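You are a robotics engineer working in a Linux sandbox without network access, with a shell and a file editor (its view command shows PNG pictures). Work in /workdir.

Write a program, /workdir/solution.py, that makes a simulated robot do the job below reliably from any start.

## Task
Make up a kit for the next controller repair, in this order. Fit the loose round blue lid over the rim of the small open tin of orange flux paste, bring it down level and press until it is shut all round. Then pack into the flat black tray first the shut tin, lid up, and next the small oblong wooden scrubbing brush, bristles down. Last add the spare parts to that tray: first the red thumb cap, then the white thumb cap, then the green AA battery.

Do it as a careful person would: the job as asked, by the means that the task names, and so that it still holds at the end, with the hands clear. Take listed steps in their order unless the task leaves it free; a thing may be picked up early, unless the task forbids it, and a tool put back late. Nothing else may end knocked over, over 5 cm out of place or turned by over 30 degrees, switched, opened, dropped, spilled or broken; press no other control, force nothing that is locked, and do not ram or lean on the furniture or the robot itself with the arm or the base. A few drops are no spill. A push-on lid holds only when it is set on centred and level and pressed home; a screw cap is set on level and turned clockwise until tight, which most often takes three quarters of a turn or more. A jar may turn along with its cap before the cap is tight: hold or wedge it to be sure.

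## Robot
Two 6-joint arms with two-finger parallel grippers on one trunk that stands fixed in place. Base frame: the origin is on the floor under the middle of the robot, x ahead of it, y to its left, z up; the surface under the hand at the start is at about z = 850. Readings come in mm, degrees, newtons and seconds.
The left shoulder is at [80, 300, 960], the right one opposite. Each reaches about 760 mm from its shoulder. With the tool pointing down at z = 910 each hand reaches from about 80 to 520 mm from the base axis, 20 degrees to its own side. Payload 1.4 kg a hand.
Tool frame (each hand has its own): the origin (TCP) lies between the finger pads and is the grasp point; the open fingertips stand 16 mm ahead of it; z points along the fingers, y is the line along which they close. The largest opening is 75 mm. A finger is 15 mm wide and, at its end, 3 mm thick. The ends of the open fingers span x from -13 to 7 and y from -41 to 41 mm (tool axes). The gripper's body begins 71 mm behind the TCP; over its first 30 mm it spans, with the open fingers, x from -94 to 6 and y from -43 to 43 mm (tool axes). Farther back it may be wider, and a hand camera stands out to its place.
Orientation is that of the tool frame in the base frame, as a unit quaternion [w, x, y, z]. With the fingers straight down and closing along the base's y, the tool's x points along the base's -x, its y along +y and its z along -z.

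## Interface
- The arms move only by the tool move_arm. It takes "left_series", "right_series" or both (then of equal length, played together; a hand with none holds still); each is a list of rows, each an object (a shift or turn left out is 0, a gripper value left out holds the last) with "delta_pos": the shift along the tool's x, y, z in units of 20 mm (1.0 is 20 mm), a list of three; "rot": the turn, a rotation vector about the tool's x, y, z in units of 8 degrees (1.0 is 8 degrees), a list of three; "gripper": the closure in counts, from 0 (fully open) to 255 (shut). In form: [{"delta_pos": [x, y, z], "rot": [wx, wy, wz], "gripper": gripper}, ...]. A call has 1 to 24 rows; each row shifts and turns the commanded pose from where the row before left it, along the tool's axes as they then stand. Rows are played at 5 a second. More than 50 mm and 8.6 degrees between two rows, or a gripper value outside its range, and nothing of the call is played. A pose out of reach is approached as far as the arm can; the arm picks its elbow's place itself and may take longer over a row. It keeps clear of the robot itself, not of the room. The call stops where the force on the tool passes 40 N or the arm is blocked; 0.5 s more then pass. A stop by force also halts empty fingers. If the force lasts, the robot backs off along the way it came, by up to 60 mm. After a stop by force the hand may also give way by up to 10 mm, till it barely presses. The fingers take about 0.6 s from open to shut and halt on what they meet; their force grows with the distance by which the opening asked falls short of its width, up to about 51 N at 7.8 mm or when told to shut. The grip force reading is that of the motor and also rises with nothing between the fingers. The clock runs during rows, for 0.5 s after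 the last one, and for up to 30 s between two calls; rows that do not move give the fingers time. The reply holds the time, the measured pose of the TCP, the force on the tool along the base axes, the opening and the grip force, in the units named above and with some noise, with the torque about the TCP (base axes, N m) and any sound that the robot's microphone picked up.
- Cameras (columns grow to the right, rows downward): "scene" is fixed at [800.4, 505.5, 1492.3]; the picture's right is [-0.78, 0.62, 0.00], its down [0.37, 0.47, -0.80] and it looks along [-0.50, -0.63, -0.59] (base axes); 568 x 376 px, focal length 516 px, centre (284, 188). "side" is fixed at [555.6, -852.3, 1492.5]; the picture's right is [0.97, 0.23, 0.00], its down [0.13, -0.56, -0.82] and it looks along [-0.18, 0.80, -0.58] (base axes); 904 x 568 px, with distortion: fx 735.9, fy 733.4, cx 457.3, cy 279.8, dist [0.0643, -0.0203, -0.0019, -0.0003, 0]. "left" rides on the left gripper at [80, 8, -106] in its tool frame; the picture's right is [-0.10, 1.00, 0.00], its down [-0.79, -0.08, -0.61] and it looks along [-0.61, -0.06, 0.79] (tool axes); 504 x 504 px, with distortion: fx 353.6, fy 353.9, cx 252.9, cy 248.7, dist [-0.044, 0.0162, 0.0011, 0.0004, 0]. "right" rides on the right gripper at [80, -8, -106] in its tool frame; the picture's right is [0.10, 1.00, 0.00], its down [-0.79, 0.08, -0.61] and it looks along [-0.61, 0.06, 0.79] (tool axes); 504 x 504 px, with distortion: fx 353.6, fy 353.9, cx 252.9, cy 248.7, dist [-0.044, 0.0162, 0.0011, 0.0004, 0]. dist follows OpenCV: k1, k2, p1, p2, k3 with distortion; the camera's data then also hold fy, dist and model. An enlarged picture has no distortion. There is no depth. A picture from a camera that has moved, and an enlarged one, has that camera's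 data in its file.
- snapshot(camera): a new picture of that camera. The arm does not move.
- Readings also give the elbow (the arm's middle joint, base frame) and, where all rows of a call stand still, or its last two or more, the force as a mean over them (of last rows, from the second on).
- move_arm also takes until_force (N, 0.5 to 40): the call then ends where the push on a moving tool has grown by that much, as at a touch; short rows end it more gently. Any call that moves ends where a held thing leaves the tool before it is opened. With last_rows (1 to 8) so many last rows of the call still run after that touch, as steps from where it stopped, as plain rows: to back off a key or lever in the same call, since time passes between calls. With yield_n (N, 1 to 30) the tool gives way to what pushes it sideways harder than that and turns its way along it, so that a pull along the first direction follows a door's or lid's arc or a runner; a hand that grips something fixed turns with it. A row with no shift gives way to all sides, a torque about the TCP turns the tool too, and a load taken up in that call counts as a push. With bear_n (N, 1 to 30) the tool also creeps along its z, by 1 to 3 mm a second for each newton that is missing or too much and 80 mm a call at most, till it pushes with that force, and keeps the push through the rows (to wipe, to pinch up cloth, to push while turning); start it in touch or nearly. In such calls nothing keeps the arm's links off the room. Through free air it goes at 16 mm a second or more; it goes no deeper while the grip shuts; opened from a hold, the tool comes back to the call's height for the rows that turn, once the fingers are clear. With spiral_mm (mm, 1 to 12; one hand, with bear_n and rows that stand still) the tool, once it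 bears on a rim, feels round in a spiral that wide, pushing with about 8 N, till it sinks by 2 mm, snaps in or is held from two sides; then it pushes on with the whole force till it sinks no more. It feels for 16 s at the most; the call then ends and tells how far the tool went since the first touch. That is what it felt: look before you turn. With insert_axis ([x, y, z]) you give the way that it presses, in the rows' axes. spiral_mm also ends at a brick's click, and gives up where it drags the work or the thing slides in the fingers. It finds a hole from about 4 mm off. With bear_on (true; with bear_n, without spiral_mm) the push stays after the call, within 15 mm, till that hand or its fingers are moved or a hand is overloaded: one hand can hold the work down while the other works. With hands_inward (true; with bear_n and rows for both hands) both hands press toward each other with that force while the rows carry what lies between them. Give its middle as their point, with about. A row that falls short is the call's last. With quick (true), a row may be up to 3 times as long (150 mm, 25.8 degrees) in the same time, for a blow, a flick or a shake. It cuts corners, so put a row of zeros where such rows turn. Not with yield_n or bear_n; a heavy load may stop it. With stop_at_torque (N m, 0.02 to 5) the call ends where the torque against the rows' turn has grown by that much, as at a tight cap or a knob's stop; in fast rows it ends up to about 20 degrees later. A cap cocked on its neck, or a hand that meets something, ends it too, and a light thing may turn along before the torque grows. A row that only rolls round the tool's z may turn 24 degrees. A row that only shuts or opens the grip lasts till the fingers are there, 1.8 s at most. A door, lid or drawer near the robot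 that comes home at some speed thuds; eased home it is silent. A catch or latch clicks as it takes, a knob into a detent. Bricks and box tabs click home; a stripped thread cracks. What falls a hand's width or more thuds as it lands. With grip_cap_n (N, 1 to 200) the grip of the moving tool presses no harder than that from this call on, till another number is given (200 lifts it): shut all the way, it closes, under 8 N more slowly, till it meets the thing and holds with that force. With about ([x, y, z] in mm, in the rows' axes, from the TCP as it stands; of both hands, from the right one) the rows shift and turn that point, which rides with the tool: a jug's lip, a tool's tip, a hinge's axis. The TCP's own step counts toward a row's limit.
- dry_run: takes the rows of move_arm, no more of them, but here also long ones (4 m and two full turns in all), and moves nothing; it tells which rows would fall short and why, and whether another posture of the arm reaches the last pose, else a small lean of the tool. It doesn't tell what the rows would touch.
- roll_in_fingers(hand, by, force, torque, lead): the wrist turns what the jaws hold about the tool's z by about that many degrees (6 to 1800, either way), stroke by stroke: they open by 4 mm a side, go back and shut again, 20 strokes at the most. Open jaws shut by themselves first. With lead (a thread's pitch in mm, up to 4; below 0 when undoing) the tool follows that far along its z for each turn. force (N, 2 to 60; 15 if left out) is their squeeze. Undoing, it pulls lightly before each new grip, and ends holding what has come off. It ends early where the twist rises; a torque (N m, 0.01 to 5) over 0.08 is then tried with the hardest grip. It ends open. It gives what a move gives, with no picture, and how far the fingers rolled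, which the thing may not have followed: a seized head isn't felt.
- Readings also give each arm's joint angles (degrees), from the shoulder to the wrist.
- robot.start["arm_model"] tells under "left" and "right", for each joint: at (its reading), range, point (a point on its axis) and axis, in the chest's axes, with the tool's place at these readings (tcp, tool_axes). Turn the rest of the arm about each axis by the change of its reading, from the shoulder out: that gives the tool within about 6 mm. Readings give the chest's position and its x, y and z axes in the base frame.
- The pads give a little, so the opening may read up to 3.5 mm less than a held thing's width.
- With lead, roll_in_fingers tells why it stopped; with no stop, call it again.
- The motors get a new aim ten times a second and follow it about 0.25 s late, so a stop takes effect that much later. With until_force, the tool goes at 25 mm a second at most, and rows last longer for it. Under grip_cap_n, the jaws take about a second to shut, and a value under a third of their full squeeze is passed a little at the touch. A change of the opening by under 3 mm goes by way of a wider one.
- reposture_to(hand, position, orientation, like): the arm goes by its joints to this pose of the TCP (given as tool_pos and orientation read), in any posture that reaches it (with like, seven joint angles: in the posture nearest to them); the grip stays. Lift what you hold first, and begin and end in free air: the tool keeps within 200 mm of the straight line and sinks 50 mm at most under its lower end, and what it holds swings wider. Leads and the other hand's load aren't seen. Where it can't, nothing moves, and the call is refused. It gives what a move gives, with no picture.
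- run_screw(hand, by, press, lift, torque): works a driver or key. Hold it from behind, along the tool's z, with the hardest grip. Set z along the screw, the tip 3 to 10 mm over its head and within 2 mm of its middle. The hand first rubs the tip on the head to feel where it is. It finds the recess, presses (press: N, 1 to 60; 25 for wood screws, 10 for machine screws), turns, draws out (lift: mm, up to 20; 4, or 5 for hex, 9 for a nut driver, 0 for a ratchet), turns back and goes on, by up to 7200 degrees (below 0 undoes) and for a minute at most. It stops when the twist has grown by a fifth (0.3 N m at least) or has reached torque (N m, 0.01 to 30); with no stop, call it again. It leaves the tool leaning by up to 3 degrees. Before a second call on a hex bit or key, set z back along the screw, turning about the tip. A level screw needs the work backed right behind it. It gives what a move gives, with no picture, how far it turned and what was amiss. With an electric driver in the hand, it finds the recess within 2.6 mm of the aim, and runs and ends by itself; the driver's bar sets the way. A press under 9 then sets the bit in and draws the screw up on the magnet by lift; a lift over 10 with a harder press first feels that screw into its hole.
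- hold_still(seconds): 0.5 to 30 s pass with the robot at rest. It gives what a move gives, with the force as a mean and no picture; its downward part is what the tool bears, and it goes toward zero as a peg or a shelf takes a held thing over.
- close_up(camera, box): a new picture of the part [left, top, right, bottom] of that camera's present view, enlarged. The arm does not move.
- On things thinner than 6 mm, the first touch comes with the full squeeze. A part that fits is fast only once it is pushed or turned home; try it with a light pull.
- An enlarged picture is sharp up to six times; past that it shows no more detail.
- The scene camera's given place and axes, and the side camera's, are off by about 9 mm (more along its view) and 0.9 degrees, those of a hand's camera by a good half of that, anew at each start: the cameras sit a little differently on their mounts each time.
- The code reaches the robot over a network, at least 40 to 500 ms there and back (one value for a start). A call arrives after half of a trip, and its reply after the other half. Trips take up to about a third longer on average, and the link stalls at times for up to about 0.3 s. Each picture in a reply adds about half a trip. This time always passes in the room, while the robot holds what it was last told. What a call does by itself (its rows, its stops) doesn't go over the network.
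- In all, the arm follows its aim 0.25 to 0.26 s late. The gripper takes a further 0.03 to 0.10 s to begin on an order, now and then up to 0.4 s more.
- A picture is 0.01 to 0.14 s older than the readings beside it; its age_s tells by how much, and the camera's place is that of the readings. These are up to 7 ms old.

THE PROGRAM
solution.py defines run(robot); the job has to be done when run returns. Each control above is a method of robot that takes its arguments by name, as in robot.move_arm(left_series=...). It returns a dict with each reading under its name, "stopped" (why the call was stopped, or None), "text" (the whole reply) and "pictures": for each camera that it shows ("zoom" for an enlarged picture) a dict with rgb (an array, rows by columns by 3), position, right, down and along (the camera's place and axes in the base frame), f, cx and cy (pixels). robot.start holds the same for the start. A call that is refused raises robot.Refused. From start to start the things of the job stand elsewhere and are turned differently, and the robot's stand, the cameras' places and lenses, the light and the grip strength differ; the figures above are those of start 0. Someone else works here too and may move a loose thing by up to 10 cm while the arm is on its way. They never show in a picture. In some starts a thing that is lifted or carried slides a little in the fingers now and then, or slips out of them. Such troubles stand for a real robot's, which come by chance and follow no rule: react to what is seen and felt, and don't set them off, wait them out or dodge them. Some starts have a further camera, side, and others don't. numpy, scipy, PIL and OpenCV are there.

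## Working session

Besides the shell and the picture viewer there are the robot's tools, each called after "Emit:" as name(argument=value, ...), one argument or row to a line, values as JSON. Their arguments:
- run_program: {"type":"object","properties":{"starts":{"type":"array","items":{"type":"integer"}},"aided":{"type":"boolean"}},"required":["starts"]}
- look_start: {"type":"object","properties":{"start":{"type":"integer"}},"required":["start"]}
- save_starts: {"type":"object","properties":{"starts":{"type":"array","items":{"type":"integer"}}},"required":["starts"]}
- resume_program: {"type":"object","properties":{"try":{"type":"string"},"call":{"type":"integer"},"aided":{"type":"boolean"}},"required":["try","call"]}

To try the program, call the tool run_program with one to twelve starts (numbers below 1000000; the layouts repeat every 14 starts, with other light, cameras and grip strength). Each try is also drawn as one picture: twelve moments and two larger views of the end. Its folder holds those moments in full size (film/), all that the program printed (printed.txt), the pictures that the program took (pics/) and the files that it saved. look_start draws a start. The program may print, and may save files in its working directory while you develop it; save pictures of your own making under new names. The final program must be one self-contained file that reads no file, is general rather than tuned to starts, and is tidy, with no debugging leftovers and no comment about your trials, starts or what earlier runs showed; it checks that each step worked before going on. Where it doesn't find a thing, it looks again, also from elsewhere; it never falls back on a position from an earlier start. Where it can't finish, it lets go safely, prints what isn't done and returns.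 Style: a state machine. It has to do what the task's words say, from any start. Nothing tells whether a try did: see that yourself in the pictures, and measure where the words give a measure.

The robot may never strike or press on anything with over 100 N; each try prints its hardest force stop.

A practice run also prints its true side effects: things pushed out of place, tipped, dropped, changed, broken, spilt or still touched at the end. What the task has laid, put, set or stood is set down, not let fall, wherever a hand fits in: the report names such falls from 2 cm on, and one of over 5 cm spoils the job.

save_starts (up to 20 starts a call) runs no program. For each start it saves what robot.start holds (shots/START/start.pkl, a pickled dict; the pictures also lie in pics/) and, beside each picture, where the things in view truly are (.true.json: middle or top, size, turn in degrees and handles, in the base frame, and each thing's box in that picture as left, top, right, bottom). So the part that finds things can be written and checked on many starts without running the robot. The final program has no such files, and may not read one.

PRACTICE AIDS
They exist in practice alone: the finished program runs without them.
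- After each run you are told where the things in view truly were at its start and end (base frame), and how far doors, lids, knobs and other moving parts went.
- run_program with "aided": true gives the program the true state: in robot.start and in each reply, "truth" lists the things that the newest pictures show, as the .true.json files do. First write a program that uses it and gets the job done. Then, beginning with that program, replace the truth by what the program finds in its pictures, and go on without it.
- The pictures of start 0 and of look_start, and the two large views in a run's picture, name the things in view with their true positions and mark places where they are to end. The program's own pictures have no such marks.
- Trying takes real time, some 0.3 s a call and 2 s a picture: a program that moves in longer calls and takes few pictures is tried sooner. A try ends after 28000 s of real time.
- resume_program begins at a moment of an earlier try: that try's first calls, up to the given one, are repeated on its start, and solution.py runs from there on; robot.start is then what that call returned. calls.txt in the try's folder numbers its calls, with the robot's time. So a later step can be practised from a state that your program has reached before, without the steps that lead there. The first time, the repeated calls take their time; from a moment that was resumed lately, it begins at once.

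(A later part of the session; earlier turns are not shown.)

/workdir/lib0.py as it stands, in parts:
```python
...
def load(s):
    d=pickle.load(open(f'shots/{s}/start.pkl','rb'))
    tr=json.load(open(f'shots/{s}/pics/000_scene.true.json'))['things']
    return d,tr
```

View /workdir/v/scenes0.png

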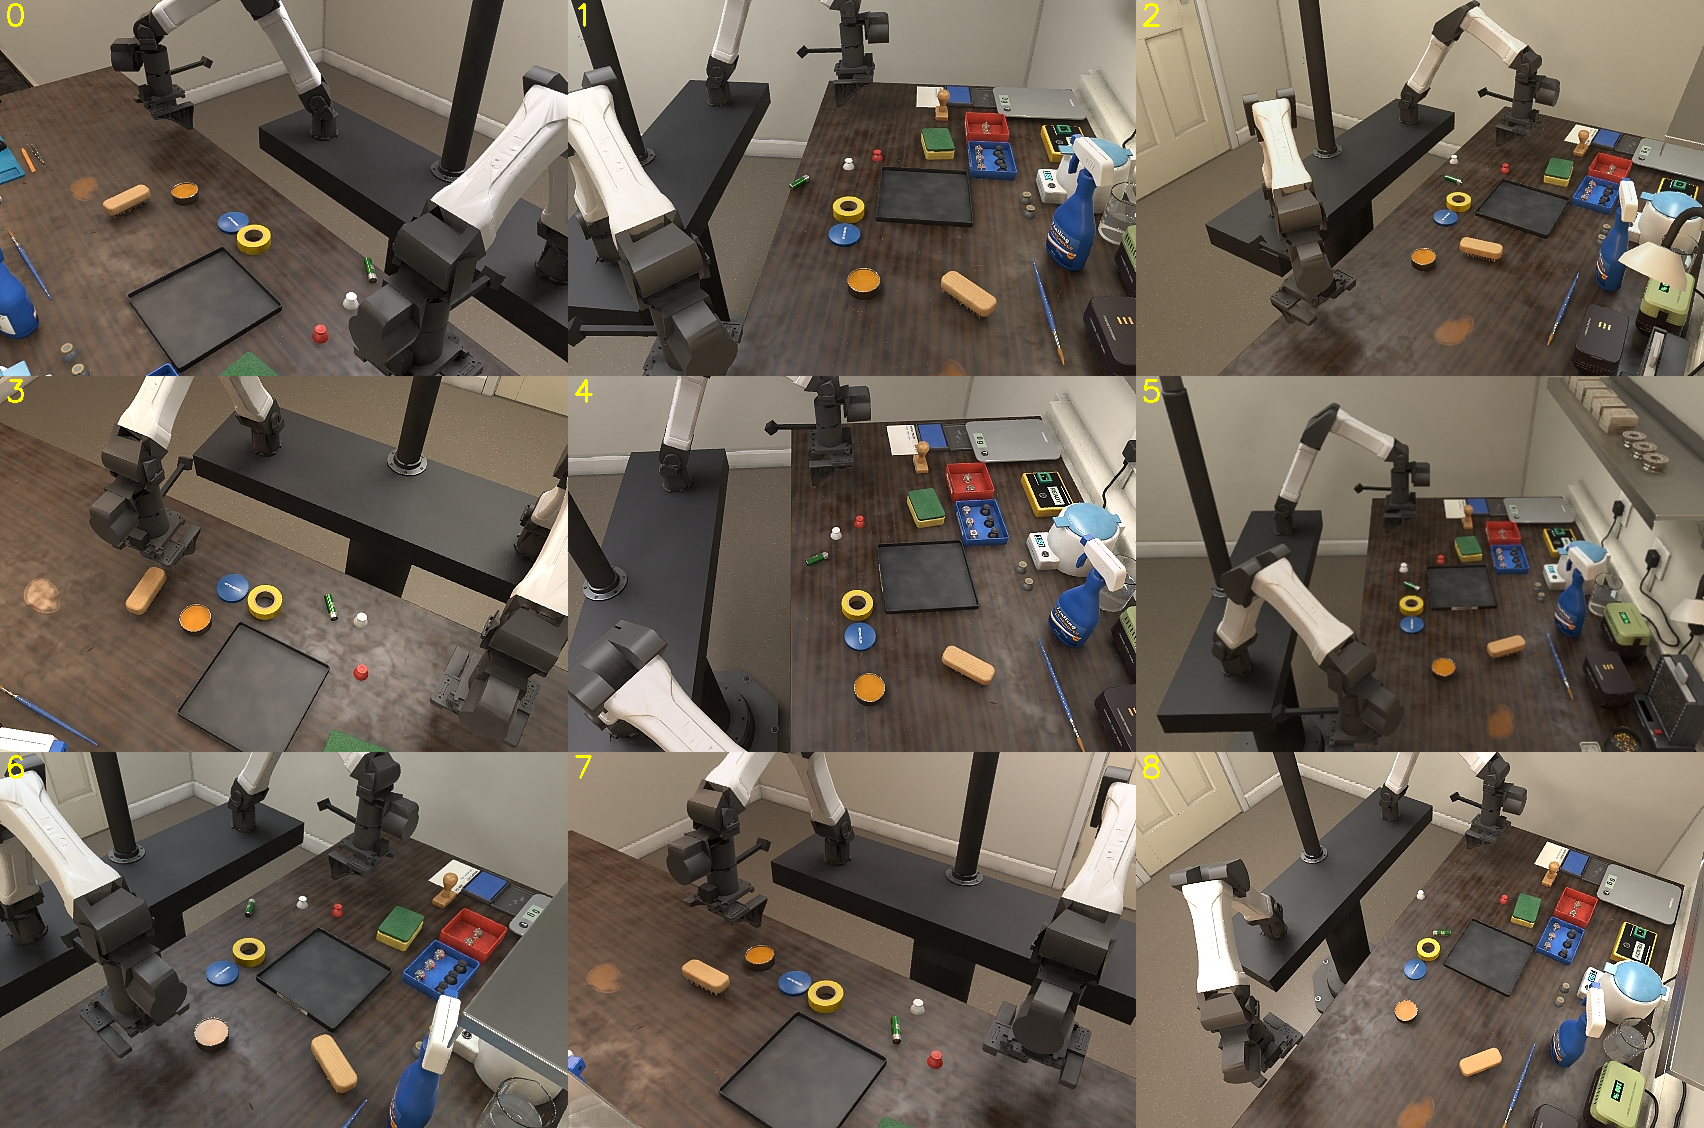

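View /workdir/v/scenes1.png

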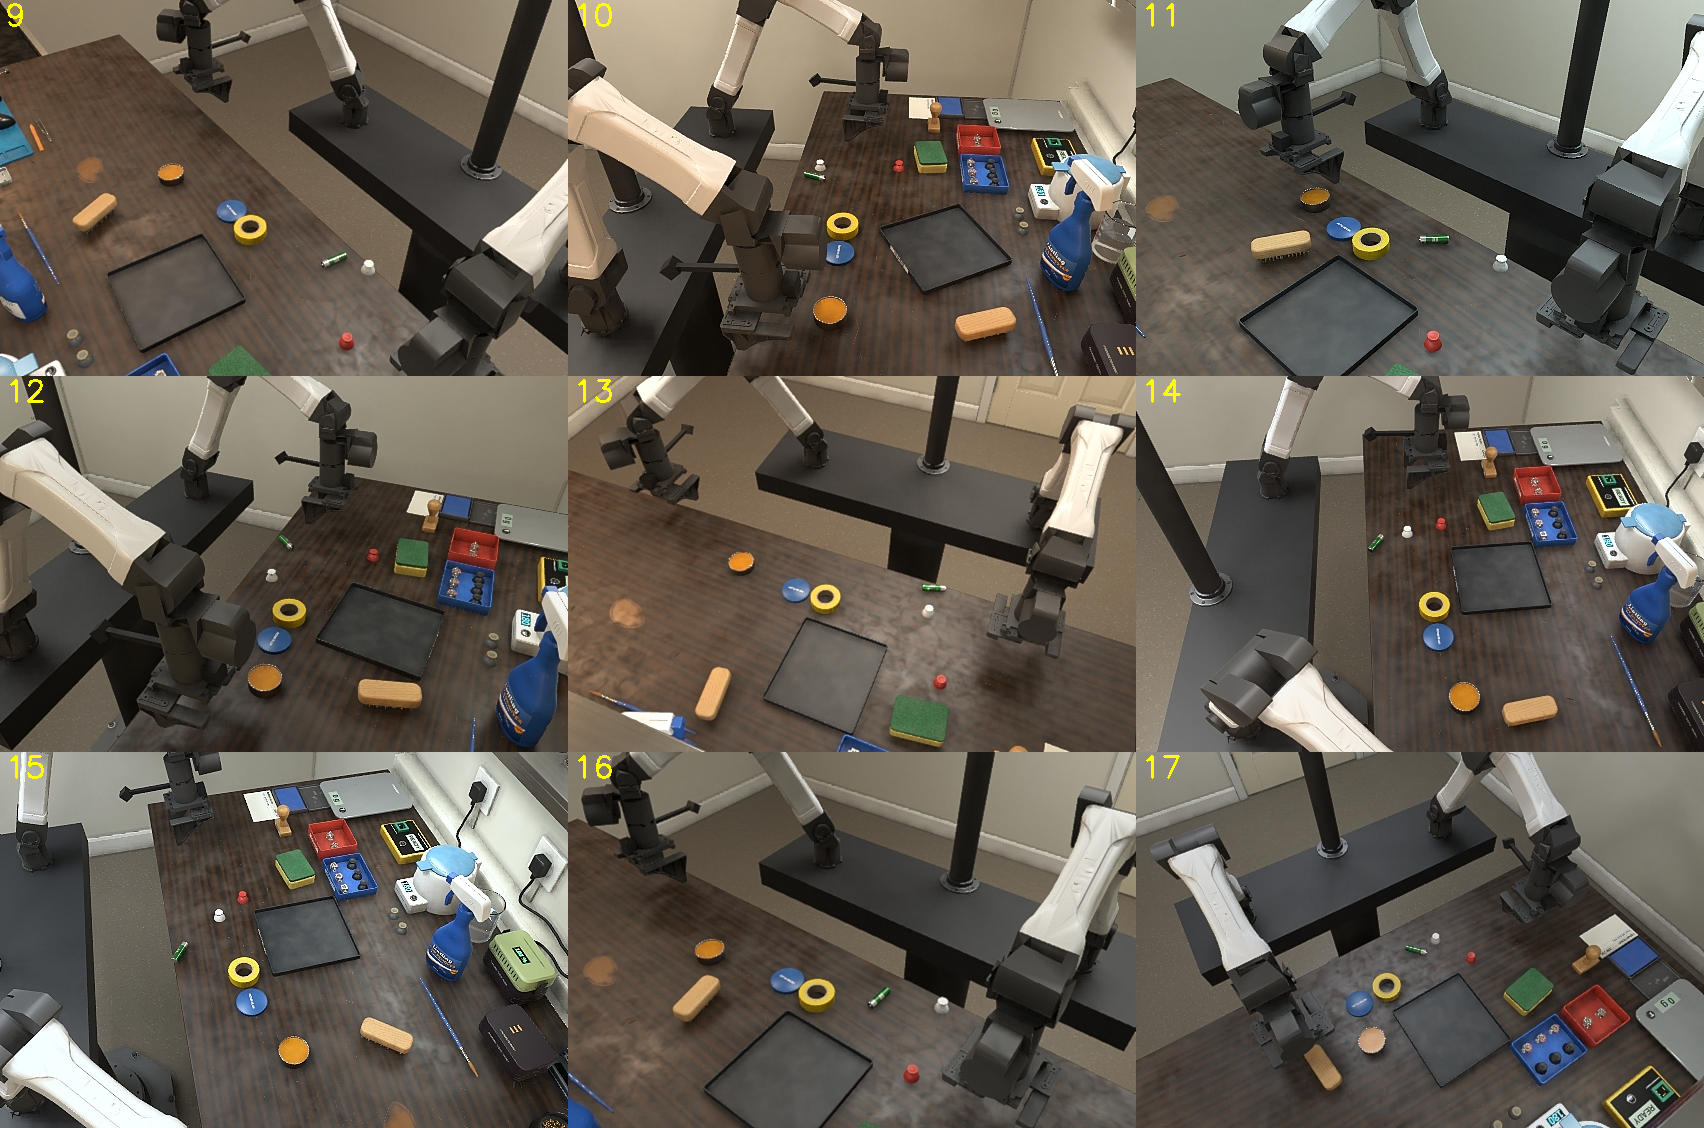

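View /workdir/v/sides0.png

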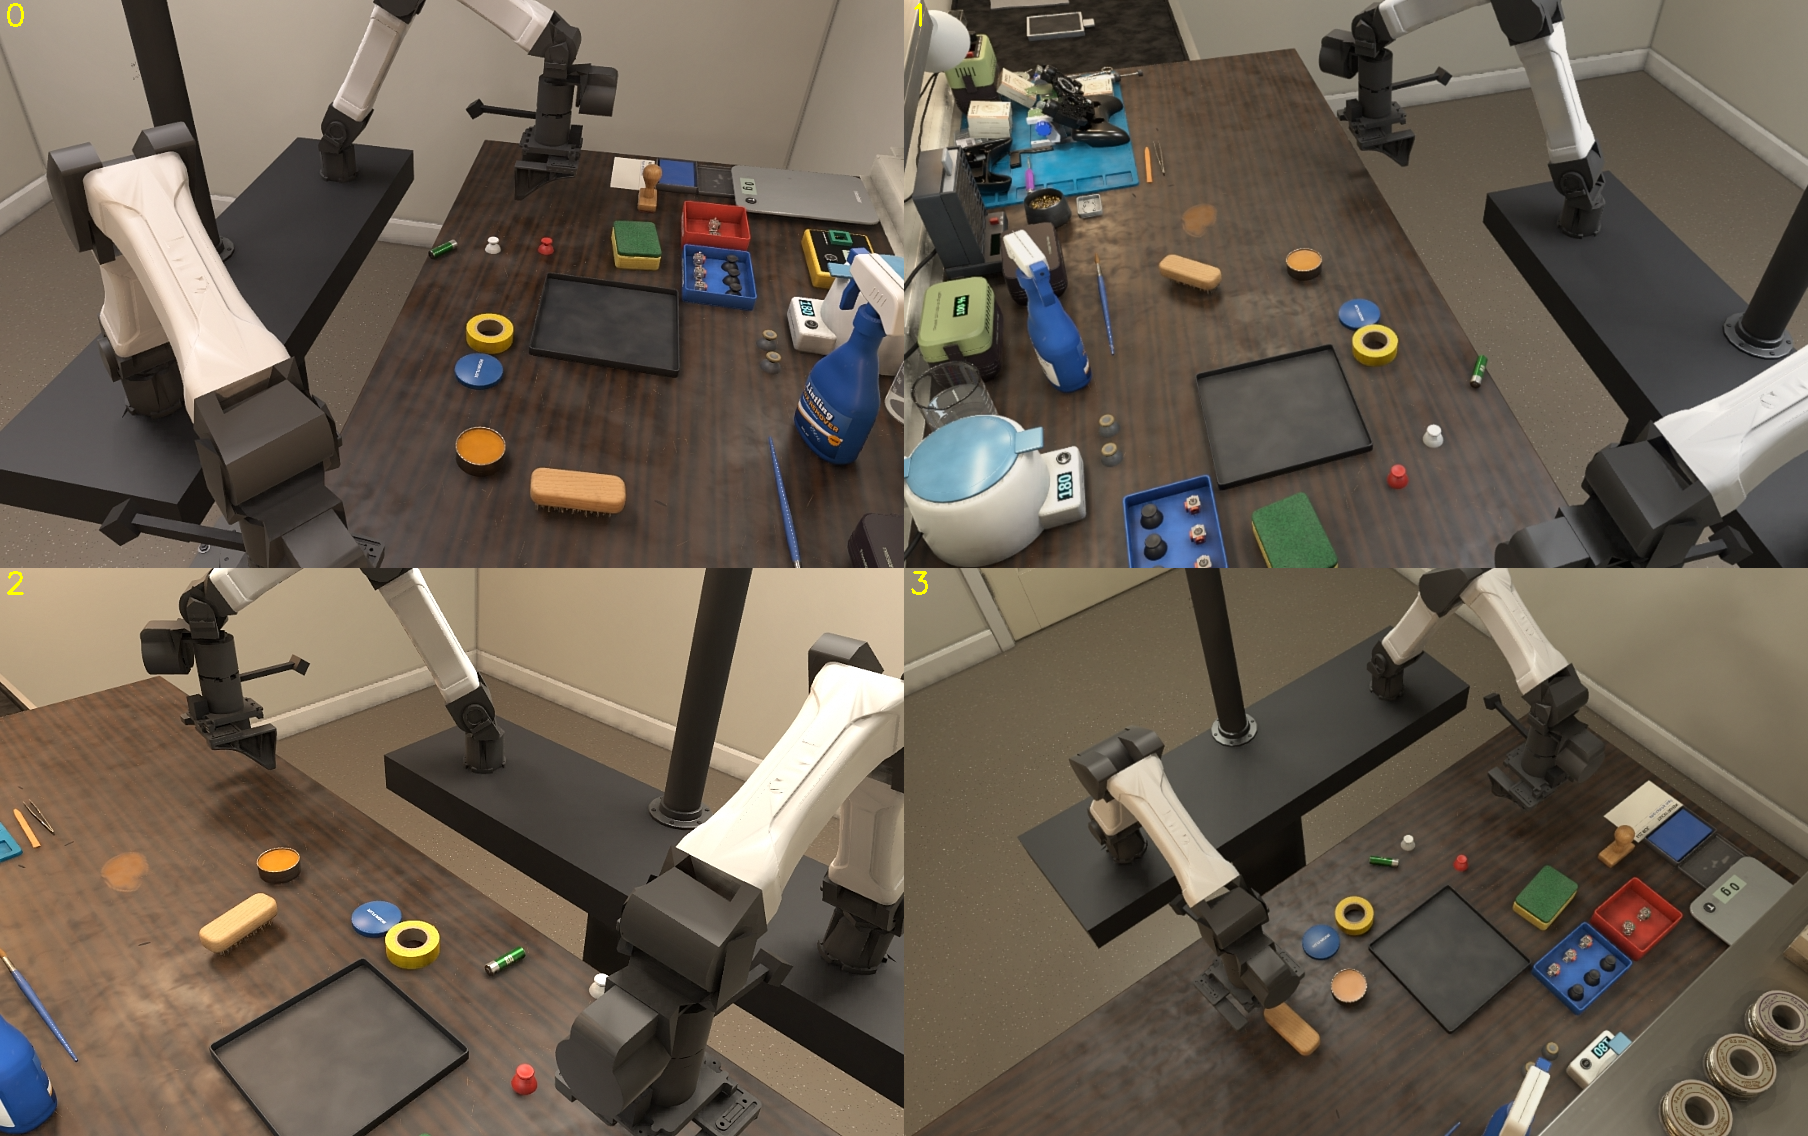

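```bash
cd /workdir; cat > solution.py <<'E'
import numpy as np, pickle, time, os
from scipy.spatial.transform import Rotation as Rot
LOG=[]
def run(robot):
    def call(name,**k):
        t0=time.time()
        try: r=getattr(robot,name)(**k)
        except robot.Refused as e:
            print('REFUSED',name,e); return None
        LOG.append((name,k,r)); print('##',len(LOG),name,round(time.time()-t0,2),list(r.get('pictures',{})),[x for x in r if x not in robot.start]); print(r['text']); return r
    print(os.getcwd(), os.listdir('.'), [a for a in dir(robot) if not a.startswith('_')])
    LOG.append(('start',{},robot.start))
    call('close_up',camera='side',box=[440,300,540,400])
    call('close_up',camera='side',box=[440,410,640,530])
    call('close_up',camera='side',box=[420,210,570,280])
    call('close_up',camera='side',box=[450,40,630,210])
    call('close_up',camera='scene',box=[100,20,230,140])
    call('move_arm',right_series=[{'delta_pos':[0,0,-1]}]*5)
    call('move_arm',right_series=[{'delta_pos':[0,0,0]}]*2)
    call('move_arm',right_series=[{'delta_pos':[0,0,0]}]*2)
    call('snapshot',camera='right')
    call('move_arm',right_series=[{'gripper':128}])
    call('snapshot',camera='right')
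    call('move_arm',right_series=[{'gripper':255}])
    call('snapshot',camera='right')
    call('close_up',camera='right',box=[200,130,350,280])
    call('move_arm',right_series=[{'delta_pos':[-0.5,2,0],'gripper':0}]*8)
    call('snapshot',camera='right')
    call('close_up',camera='right',box=[0,0,504,504])
    for i in range(3):
        call('move_arm',right_series=[{'delta_pos':[0,0.1,0]}])
    for i in range(3):
        call('move_arm',right_series=[{'delta_pos':[0,-0.1,0]}])
    call('dry_run',right_series=[{'delta_pos':[-2,0,0]}]*5)
    call('hold_still',seconds=1)
    pickle.dump(LOG,open('log.pkl','wb'))
E
```

```text
(no output)
```

Emit:
run_program(
  starts=[0],
  aided=true,
)

```text
start 0: the program ran to its end; ended at 18 s after 25 calls; force stops 0; side effects: none; picture: runs/002_start0/film.png
truly, at the start (base frame, mm): flux tin middle [450.0, -295.0, 859.0], turned -56.0 degrees; board tray top [570.0, -20.0, 852.0], turned -90.0 degrees; board brush middle [559.0, -334.0, 867.0], turned 6.0 degrees; spare thumb cap middle [464.0, 147.0, 859.0], turned -167.0 degrees; spare thumb cap middle [382.0, 129.0, 859.0], turned -121.0 degrees; aa battery middle [308.0, 100.0, 857.0], turned -125.0 degrees; rubber stamp middle [615.0, 335.0, 889.0], turned -90.0 degrees; repair ticket middle [587.0, 450.0, 850.0], turned -90.0 degrees; sponge middle [600.0, 170.0, 866.0]; ink pad middle [700.0, 445.0, 858.0], turned -90.0 degrees; scrap tray middle [720.0, 250.0, 867.0], turned -90.0 degrees; worn joystick module middle [723.0, 272.0, 863.0], turned -90.0 degrees; new joystick module middle [696.0, 160.0, 863.0], turned -90.0 degrees; worn joystick module middle [723.0, 233.0, 863.0], turned -50.0 degrees; new joystick module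 middle [696.0, 122.0, 863.0], turned -90.0 degrees; tweezers leg middle [646.0, -670.0, 853.0], turned to -0.0 degrees (shut 0.0, open 4.0)
truly, at the end (base frame, mm): flux tin middle [450.0, -295.0, 859.0], turned -56.0 degrees; board tray top [570.0, -20.0, 852.0], turned -90.0 degrees; board brush middle [559.0, -334.0, 867.0], turned 6.0 degrees; spare thumb cap middle [464.0, 147.0, 859.0], turned -167.0 degrees; spare thumb cap middle [382.0, 129.0, 859.0], turned -121.0 degrees; aa battery middle [308.0, 100.0, 857.0], turned -125.0 degrees; flux tin lid middle [420.0, -160.0, 854.0], turned -90.0 degrees; insulating tape middle [420.0, -90.0, 859.0], turned -90.0 degrees; rubber stamp middle [615.0, 335.0, 889.0], turned -90.0 degrees; repair ticket middle [587.0, 450.0, 850.0], turned -90.0 degrees; sponge middle [600.0, 170.0, 866.0]; board tray middle [570.0, -20.0, 856.0], turned -90.0 degrees; ink pad middle [700.0, 445.0, 858.0], turned -90.0 degrees; scrap tray middle [720.0, 250.0, 867.0], turned -90.0 degrees; worn joystick module middle [723.0, 272.0, 863.0], turned -90.0 degrees; new joystick module middle [696.0, 160.0, 863.0], turned -90.0 degrees
truly, parts that move: tweezers leg turns from 0 (shut) to 4 (open) degrees: -0 at the start, -0 to -0 on the way, -0 at the end
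right_tool_pos: [389.6, -227.3, 984.3]
right_orientation: [0.003, 0.003, 1.0, 0.001]
right_contact_force: [-5.0, -0.8, -2.2]
right_wrist_torque: [0.08, 0.0, -0.01]
right_grip_width: 74.9
right_gripper_force: 0.2
right_joint angles: [10.9, 24.2, 0.0, 74.1, 81.4, 90.0, 11.3]
right_elbow: [187.5, -275.5, 1200.5]
right joints allow a turn about the tool's z of: [110.0, -130.0]
chest position: [0.2, 0.1, 959.9]
chest axes: [[1.0, 0.0, 0.0], [0.0, 1.0, 0.0], [0.0, 0.0, 1.0]]
## 24 move_arm 0.95 [] ["right joints allow a turn about the tool's z of"]
t: 16.1
left_tool_pos: [398.3, 302.9, 885.5]
left_orientation: [0.003, 0.001, 1.0, 0.004]
left_contact_force: [0.1, 0.1, 0.1]
left_wrist_torque: [0.01, 0.03, 0.01]
left_grip_width: 75.0
left_gripper_force: 0.1
left_joint angles: [-0.3, 26.7, 0.0, 93.1, 59.8, 90.4, -0.3]
left_elbow: [201.4, 301.8, 1193.2]
right_tool_pos: [390.0, -228.9, 984.6]
right_orientation: [0.003, 0.003, 1.0, 0.001]
right_contact_force: [-0.2, -0.3, -0.2]
right_wrist_torque: [0.08, 0.03, 0.0]
right_grip_width: 74.9
right_gripper_force: 0.0
right_joint angles: [10.7, 24.2, 0.0, 74.1, 81.3, 90.0, 11.1]
right_elbow: [187.5, -275.5, 1200.5]
right joints allow a turn about the tool's z of: [110.0, -130.0]
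chest position: [0.2, 0.1, 959.9]
chest axes: [[1.0, 0.0, 0.0], [0.0, 1.0, 0.0], [0.0, 0.0, 1.0]]
## 25 dry_run 0.84 [] ['right hand would fall short']
right hand would fall short: row 2, 3, 4, 5 (row 2: joint 4 at its end (1 is at the shoulder); short by 31.0 mm and 0.0 degrees; no clear posture reaches the last pose from here; it does with the tool turned by [0.0, -30.0, 0.0] degrees about the base axes)
## 26 hold_still 1.66 [] ['left_mean force', 'right_mean force']
t: 17.9
left_tool_pos: [398.3, 302.9, 885.5]
left_orientation: [0.003, 0.001, 1.0, 0.004]
left_contact_force: [-0.1, -0.2, 0.1]
left_mean force: [-0.06, 0.08, -0.19]
left_wrist_torque: [0.01, 0.02, 0.01]
left_grip_width: 75.0
left_gripper_force: 0.0
left_joint angles: [-0.3, 26.7, 0.0, 93.1, 59.8, 90.4, -0.3]
left_elbow: [201.4, 301.8, 1193.2]
right_tool_pos: [389.9, -228.9, 984.5]
right_orientation: [0.003, 0.003, 1.0, 0.001]
right_contact_force: [-1.5, 0.9, -0.2]
right_mean force: [-1.03, 0.54, -0.28]
right_wrist_torque: [0.08, -0.04, -0.05]
right_grip_width: 74.9
right_gripper_force: 0.0
right_joint angles: [10.7, 24.2, 0.0, 74.1, 81.4, 90.0, 11.1]
right_elbow: [187.5, -275.5, 1200.5]
chest position: [0.2, 0.1, 959.9]
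chest axes: [[1.0, 0.0, 0.0], [0.0, 1.0, 0.0], [0.0, 0.0, 1.0]]
```

```bash
cd /workdir; ls runs/002_start0 runs/002_start0/*/; cat runs/002_start0/calls.txt; head -30 runs/002_start0/printed.txt; python3 -c "
import pickle
L=pickle.load(open('runs/002_start0/log.pkl','rb'))
for n,k,r in L:
    print(n,str(k)[:70],r.get('t'),r.get('right_tool_pos'),r.get('right_orientation'),r.get('right_contact_force'),r.get('right_grip_width'),r.get('right_gripper_force'),list(r.get('pictures',{})),len(r.get('truth',[])))
print(L[-10][2].get('truth'))
print({k:v for k,v in L[17][2]['pictures']['zoom'].items() if k!='rgb'},L[17][2]['pictures']['zoom']['rgb'].shape)
"
```

```text
runs/002_start0:
calls.txt
film
film.png
log.pkl
pics
printed.txt
solution.py

runs/002_start0/film/:
00_0s.png
01_0s.png
02_5s.png
03_5s.png
04_5s.png
05_10s.png
06_10s.png
07_16s.png
08_16s.png
09_16s.png
10_18s.png
11_18s.png

runs/002_start0/pics/:
000_left.json
000_left.png
000_right.json
000_right.png
000_scene.json
000_scene.png
000_side.json
000_side.png
001_zoom.json
001_zoom.png
002_zoom.json
002_zoom.png
003_zoom.json
003_zoom.png
004_zoom.json
004_zoom.png
005_zoom.json
005_zoom.png
010_right.json
010_right.png
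012_right.json
012_right.png
014_right.json
014_right.png
015_zoom.json
015_zoom.png
018_right.json
018_right.png
019_zoom.json
019_zoom.png
1 0.1 s close_up
2 0.4 s close_up
3 0.6 s close_up
4 0.9 s close_up
5 1.1 s close_up
6 2.9 s move_arm
7 4.0 s move_arm
8 5.0 s move_arm
9 5.2 s snapshot
10 6.3 s move_arm
11 6.5 s snapshot
12 7.7 s move_arm
13 7.8 s snapshot
14 8.1 s close_up
15 10.4 s move_arm
16 10.6 s snapshot
17 10.8 s close_up
18 11.8 s move_arm
19 12.6 s move_arm
20 13.5 s move_arm
21 14.3 s move_arm
22 15.2 s move_arm
23 16.1 s move_arm
24 16.2 s dry_run
25 17.9 s hold_still
/workdir/runs/002_start0 ['.link', 'solution.py', 'printed.txt', 'pics'] ['Refused', 'start']
## 2 close_up 2.16 ['zoom'] ['5.69 times; it has an f, cx and cy of its own']
5.69 times; it has an f, cx and cy of its own
## 3 close_up 1.6 ['zoom'] ['4.54 times; it has an f, cx and cy of its own']
4.54 times; it has an f, cx and cy of its own
## 4 close_up 1.71 ['zoom'] ['6.03 times; it has an f, cx and cy of its own']
6.03 times; it has an f, cx and cy of its own
## 5 close_up 1.55 ['zoom'] ['3.38 times; it has an f, cx and cy of its own']
3.38 times; it has an f, cx and cy of its own
## 6 close_up 0.77 ['zoom'] ['3.13 times; it has an f, cx and cy of its own']
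3.13 times; it has an f, cx and cy of its own
## 7 move_arm 1.67 [] ["right joints allow a turn about the tool's z of"]
t: 2.9
left_tool_pos: [398.3, 302.9, 885.5]
left_orientation: [0.003, 0.001, 1.0, 0.004]
left_contact_force: [-1.5, 1.1, -0.5]
left_wrist_torque: [-0.01, 0.02, 0.0]
left_grip_width: 75.0
left_gripper_force: 0.1
left_joint angles: [-0.3, 26.7, 0.0, 93.1, 59.8, 90.4, -0.3]
left_elbow: [201.4, 301.8, 1193.2]
right_tool_pos: [309.7, -551.1, 981.3]
right_orientation: [-0.002, 0.002, 1.0, -0.002]
right_contact_force: [2.8, -2.6, -0.3]
right_wrist_torque: [-0.01, -0.02, -0.04]
right_grip_width: 75.2
right_gripper_force: 0.0
right_joint angles: [-40.4, 26.0, 0.0, 72.3, 81.8, 90.3, -40.2]
right_elbow: [161.4, -389.7, 1199.5]
right joints allow a turn about the tool's z of: [160.0, -70.0]
start {} 0.0 [310.4, -552.9, 886.3] [0.002, 0.002, 1.0, -0.005] [0.5, 0.2, 0.7] 75.2 0.2 ['scene', 'right', 'left', 'side'] 16
close_up {'camera': 'side', 'box': [440, 300, 540, 400]} None None None None None None ['zoom'] 16
close_up {'camera': 'side', 'box': [440, 410, 640, 530]} None None None None None None ['zoom'] 16
close_up {'camera': 'side', 'box': [420, 210, 570, 280]} None None None None None None ['zoom'] 16
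close_up {'camera': 'side', 'box': [450, 40, 630, 210]} None None None None None None ['zoom'] 16
close_up {'camera': 'scene', 'box': [100, 20, 230, 140]} None None None None None None ['zoom'] 16
move_arm {'right_series': [{'delta_pos': [0, 0, -1]}, {'delta_pos': [0, 0, -1]} 2.9 [309.7, -551.1, 981.3] [-0.002, 0.002, 1.0, -0.002] [2.8, -2.6, -0.3] 75.2 0.0 [] 16
move_arm {'right_series': [{'delta_pos': [0, 0, 0]}, {'delta_pos': [0, 0, 0]}]} 4.0 [309.7, -551.1, 981.3] [-0.002, 0.002, 1.0, -0.003] [1.0, -0.1, -1.3] 75.2 0.0 [] 16
move_arm {'right_series': [{'delta_pos': [0, 0, 0]}, {'delta_pos': [0, 0, 0]}]} 5.0 [309.8, -551.1, 981.3] [-0.002, 0.002, 1.0, -0.003] [1.1, -0.9, -1.1] 75.2 0.1 [] 16
snapshot {'camera': 'right'} None None None None None None ['right'] 16
move_arm {'right_series': [{'gripper': 128}]} 6.3 [309.1, -551.0, 982.0] [-0.003, 0.002, 1.0, -0.002] [-0.9, 0.7, -1.2] 37.1 0.0 [] 16
snapshot {'camera': 'right'} None None None None None None ['right'] 16
move_arm {'right_series': [{'gripper': 255}]} 7.7 [309.5, -551.3, 982.1] [-0.003, 0.002, 1.0, -0.002] [0.8, -0.1, -1.3] 0.0 39.3 [] 16
snapshot {'camera': 'right'} None None None None None None ['right'] 16
close_up {'camera': 'right', 'box': [200, 130, 350, 280]} None None None None None None ['zoom'] 16
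move_arm {'right_series': [{'delta_pos': [-0.5, 2, 0], 'gripper': 0}, {'delta_p 10.4 [389.4, -230.7, 984.1] [0.003, 0.001, 1.0, 0.001] [-6.6, -1.7, -4.4] 74.9 0.0 [] 16
snapshot {'camera': 'right'} None None None None None None ['right'] 16
close_up {'camera': 'right', 'box': [0, 0, 504, 504]} None None None None None None ['zoom'] 16
move_arm {'right_series': [{'delta_pos': [0, 0.1, 0]}]} 11.8 [390.1, -229.3, 984.7] [0.004, 0.001, 1.0, 0.001] [-4.3, -1.6, -1.4] 74.9 0.1 [] 16
move_arm {'right_series': [{'delta_pos': [0, 0.1, 0]}]} 12.6 [389.6, -227.6, 984.9] [0.003, 0.002, 1.0, 0.001] [-7.5, -2.6, -3.1] 74.9 0.1 [] 16
move_arm {'right_series': [{'delta_pos': [0, 0.1, 0]}]} 13.5 [389.5, -225.7, 984.2] [0.003, 0.001, 1.0, 0.001] [-4.0, -2.2, -1.5] 74.9 0.1 [] 16
move_arm {'right_series': [{'delta_pos': [0, -0.1, 0]}]} 14.3 [389.4, -226.4, 984.4] [0.003, 0.002, 1.0, 0.001] [-3.5, -0.9, -0.7] 74.9 0.0 [] 16
move_arm {'right_series': [{'delta_pos': [0, -0.1, 0]}]} 15.2 [389.6, -227.3, 984.3] [0.003, 0.003, 1.0, 0.001] [-5.0, -0.8, -2.2] 74.9 0.2 [] 16
move_arm {'right_series': [{'delta_pos': [0, -0.1, 0]}]} 16.1 [390.0, -228.9, 984.6] [0.003, 0.003, 1.0, 0.001] [-0.2, -0.3, -0.2] 74.9 0.0 [] 16
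dry_run {'right_series': [{'delta_pos': [-2, 0, 0]}, {'delta_pos': [-2, 0, 0]} None None None None None None [] 16
hold_still {'seconds': 1} 17.9 [389.9, -228.9, 984.5] [0.003, 0.003, 1.0, 0.001] [-1.5, 0.9, -0.2] 74.9 0.0 [] 16
[{'name': 'flux tin', 'centre': [450.0, -295.0, 859.0], 'size': [55.0, 55.0, 18.0], 'yaw': -56.0, 'tilt': 0, 'foot_top_z': [850.0, 868.0]}, {'name': 'board tray', 'top': [570.0, -20.0, 852.0], 'size': [174.0, 184.0], 'yaw': -90.0}, {'name': 'board brush', 'centre': [559.0, -334.0, 867.0], 'size': [95.0, 36.0, 34.0], 'yaw': 6.0, 'tilt': 0, 'foot_top_z': [850.0, 884.0]}, {'name': 'spare thumb cap', 'centre': [464.0, 147.0, 859.0], 'size': [25.0, 24.0, 19.0], 'yaw': -167.0, 'tilt': 0, 'foot_top_z': [850.0, 869.0]}, {'name': 'spare thumb cap', 'centre': [382.0, 129.0, 859.0], 'size': [25.0, 24.0, 19.0], 'yaw': -121.0, 'tilt': 0, 'foot_top_z': [850.0, 869.0]}, {'name': 'aa battery', 'centre': [308.0, 100.0, 857.0], 'size': [50.0, 14.0, 15.0], 'yaw': -125.0, 'tilt': 0, 'foot_top_z': [850.0, 864.0]}, {'name': 'flux tin lid', 'centre': [420.0, -160.0, 854.0], 'size': [62.0, 62.0, 8.0], 'yaw': -90.0, 'tilt': 0, 'foot_top_z': [850.0, 858.0]}, {'name': 'insulating tape', 'centre': [420.0, -90.0, 859.0], 'size': [62.0, 62.0, 19.0], 'yaw': -90.0, 'tilt': 0, 'foot_top_z': [850.0, 869.0]}, {'name': 'rubber stamp', 'centre': [615.0, 335.0, 889.0], 'size': [62.0, 32.0, 78.0], 'yaw': -90.0, 'tilt': 0, 'foot_top_z': [850.0, 928.0], 'handles': [[615.0, 335.0, 911.0]]}, {'name': 'repair ticket', 'centre': [587.0, 450.0, 850.0], 'size': [127.0, 76.0, 0.0], 'yaw': -90.0, 'tilt': 0, 'foot_top_z': [850.0, 850.0]}, {'name': 'sponge', 'centre': [600.0, 170.0, 866.0], 'corners': [[636.0, 130.0, 853.0], [623.0, 219.0, 853.0], [564.0, 210.0, 867.0], [577.0, 121.0, 879.0]], 'top_z':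 882.0}, {'name': 'board tray', 'centre': [570.0, -20.0, 856.0], 'size': [180.0, 190.0, 12.0], 'yaw': -90.0, 'tilt': 0, 'foot_top_z': [850.0, 862.0]}, {'name': 'ink pad', 'centre': [700.0, 445.0, 858.0], 'size': [110.0, 144.0, 16.0], 'yaw': -90.0, 'tilt': 0, 'foot_top_z': [850.0, 866.0]}, {'name': 'scrap tray', 'centre': [720.0, 250.0, 867.0], 'size': [104.0, 96.0, 34.0], 'yaw': -90.0, 'tilt': 0, 'foot_top_z': [850.0, 884.0]}, {'name': 'worn joystick module', 'centre': [723.0, 272.0, 863.0], 'size': [21.0, 16.0, 22.0], 'yaw': -90.0, 'tilt': 0, 'foot_top_z': [852.0, 874.0]}, {'name': 'new joystick module', 'centre': [696.0, 160.0, 863.0], 'size': [21.0, 16.0, 22.0], 'yaw': -90.0, 'tilt': 0, 'foot_top_z': [852.0, 874.0]}]
{'position': array([ 308.9, -238. , 1089.1]), 'right': array([-0.0973,  0.9953,  0.0017]), 'down': array([0.7821, 0.0754, 0.6185]), 'along': array([ 0.6154,  0.0615, -0.7858]), 'f': 343.0, 'cx': 253.2, 'cy': 249.4, 'age_s': 0.024} (504, 504, 3)
```

View /workdir/runs/002_start0/film.png

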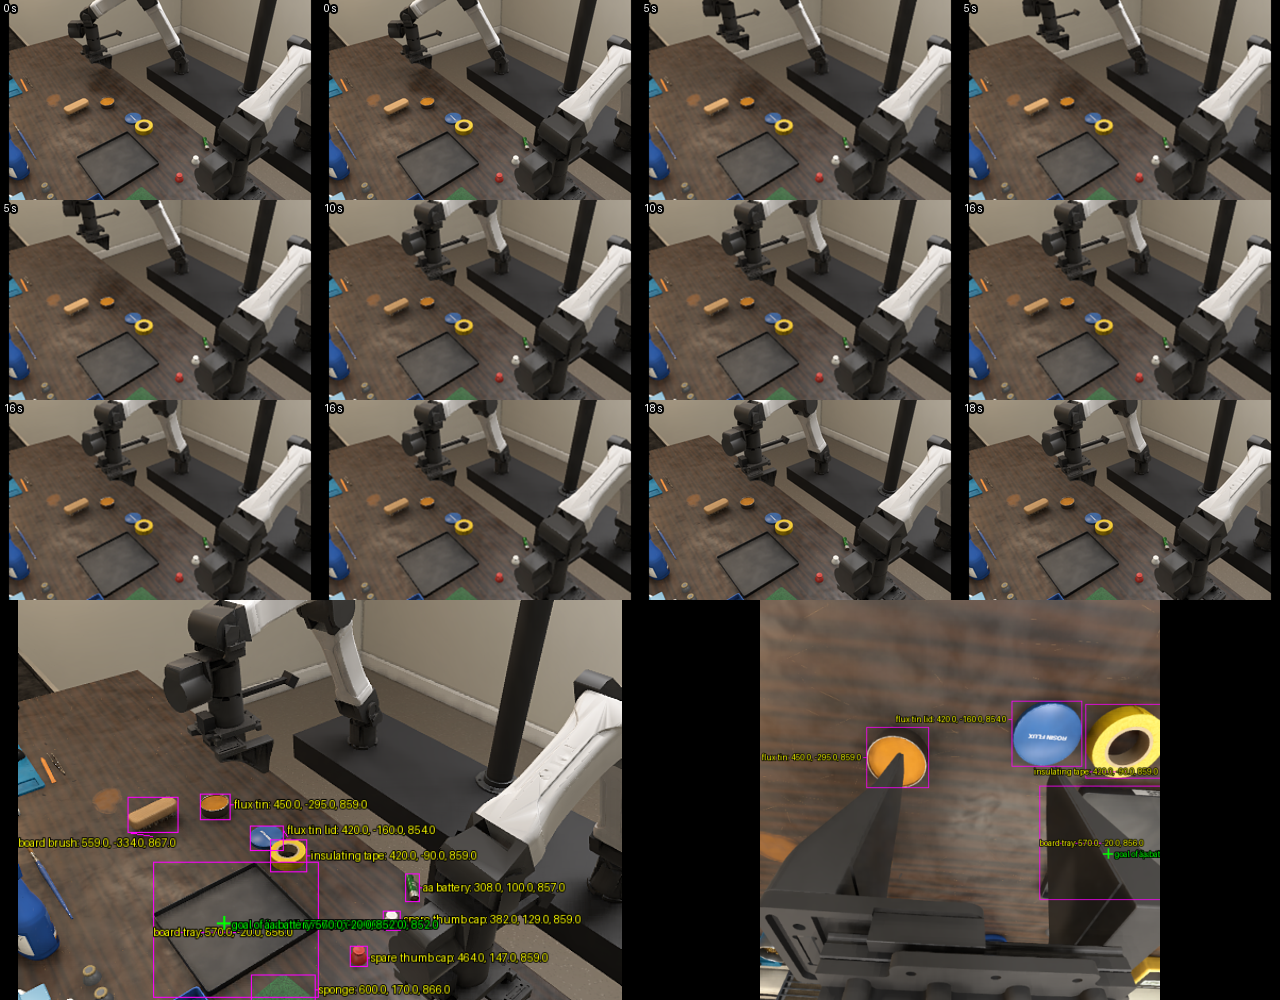

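```bash
cd /workdir; cat > sheet.py <<'E'
import sys,cv2,numpy as np
def sheet(ims,out,cols=3,h=500,labels=None):
    ims=[cv2.imread(i) if isinstance(i,str) else i for i in ims]
    ims=[cv2.resize(i,(int(round(i.shape[1]*h/i.shape[0])),h),interpolation=cv2.INTER_AREA if h<i.shape[0] else cv2.INTER_CUBIC) for i in ims]
    if labels:
        for i,l in zip(ims,labels): cv2.putText(i,str(l),(4,16),0,0.55,(0,255,255),1,cv2.LINE_AA)
    rows=[np.hstack(ims[i:i+cols]) for i in range(0,len(ims),cols)]
    W=max(r.shape[1] for r in rows)
    cv2.imwrite(out,np.vstack([np.pad(r,((0,0),(0,W-r.shape[1]),(0,0))) for r in rows]))
if __name__=='__main__':
    sheet(sys.argv[4:],sys.argv[1],int(sys.argv[2]),int(sys.argv[3]),[a.split('/')[-1][:-4] for a in sys.argv[4:]])
E
P=runs/002_start0/pics; python3 sheet.py v/a.png 3 460 $P/001_zoom.png $P/002_zoom.png $P/005_zoom.png $P/003_zoom.png $P/004_zoom.png;  python3 sheet.py v/b.png 3 504 $P/010_right.png $P/012_right.png $P/014_right.png $P/015_zoom.png $P/018_right.png $P/019_zoom.png
```

```text
(no output)
```

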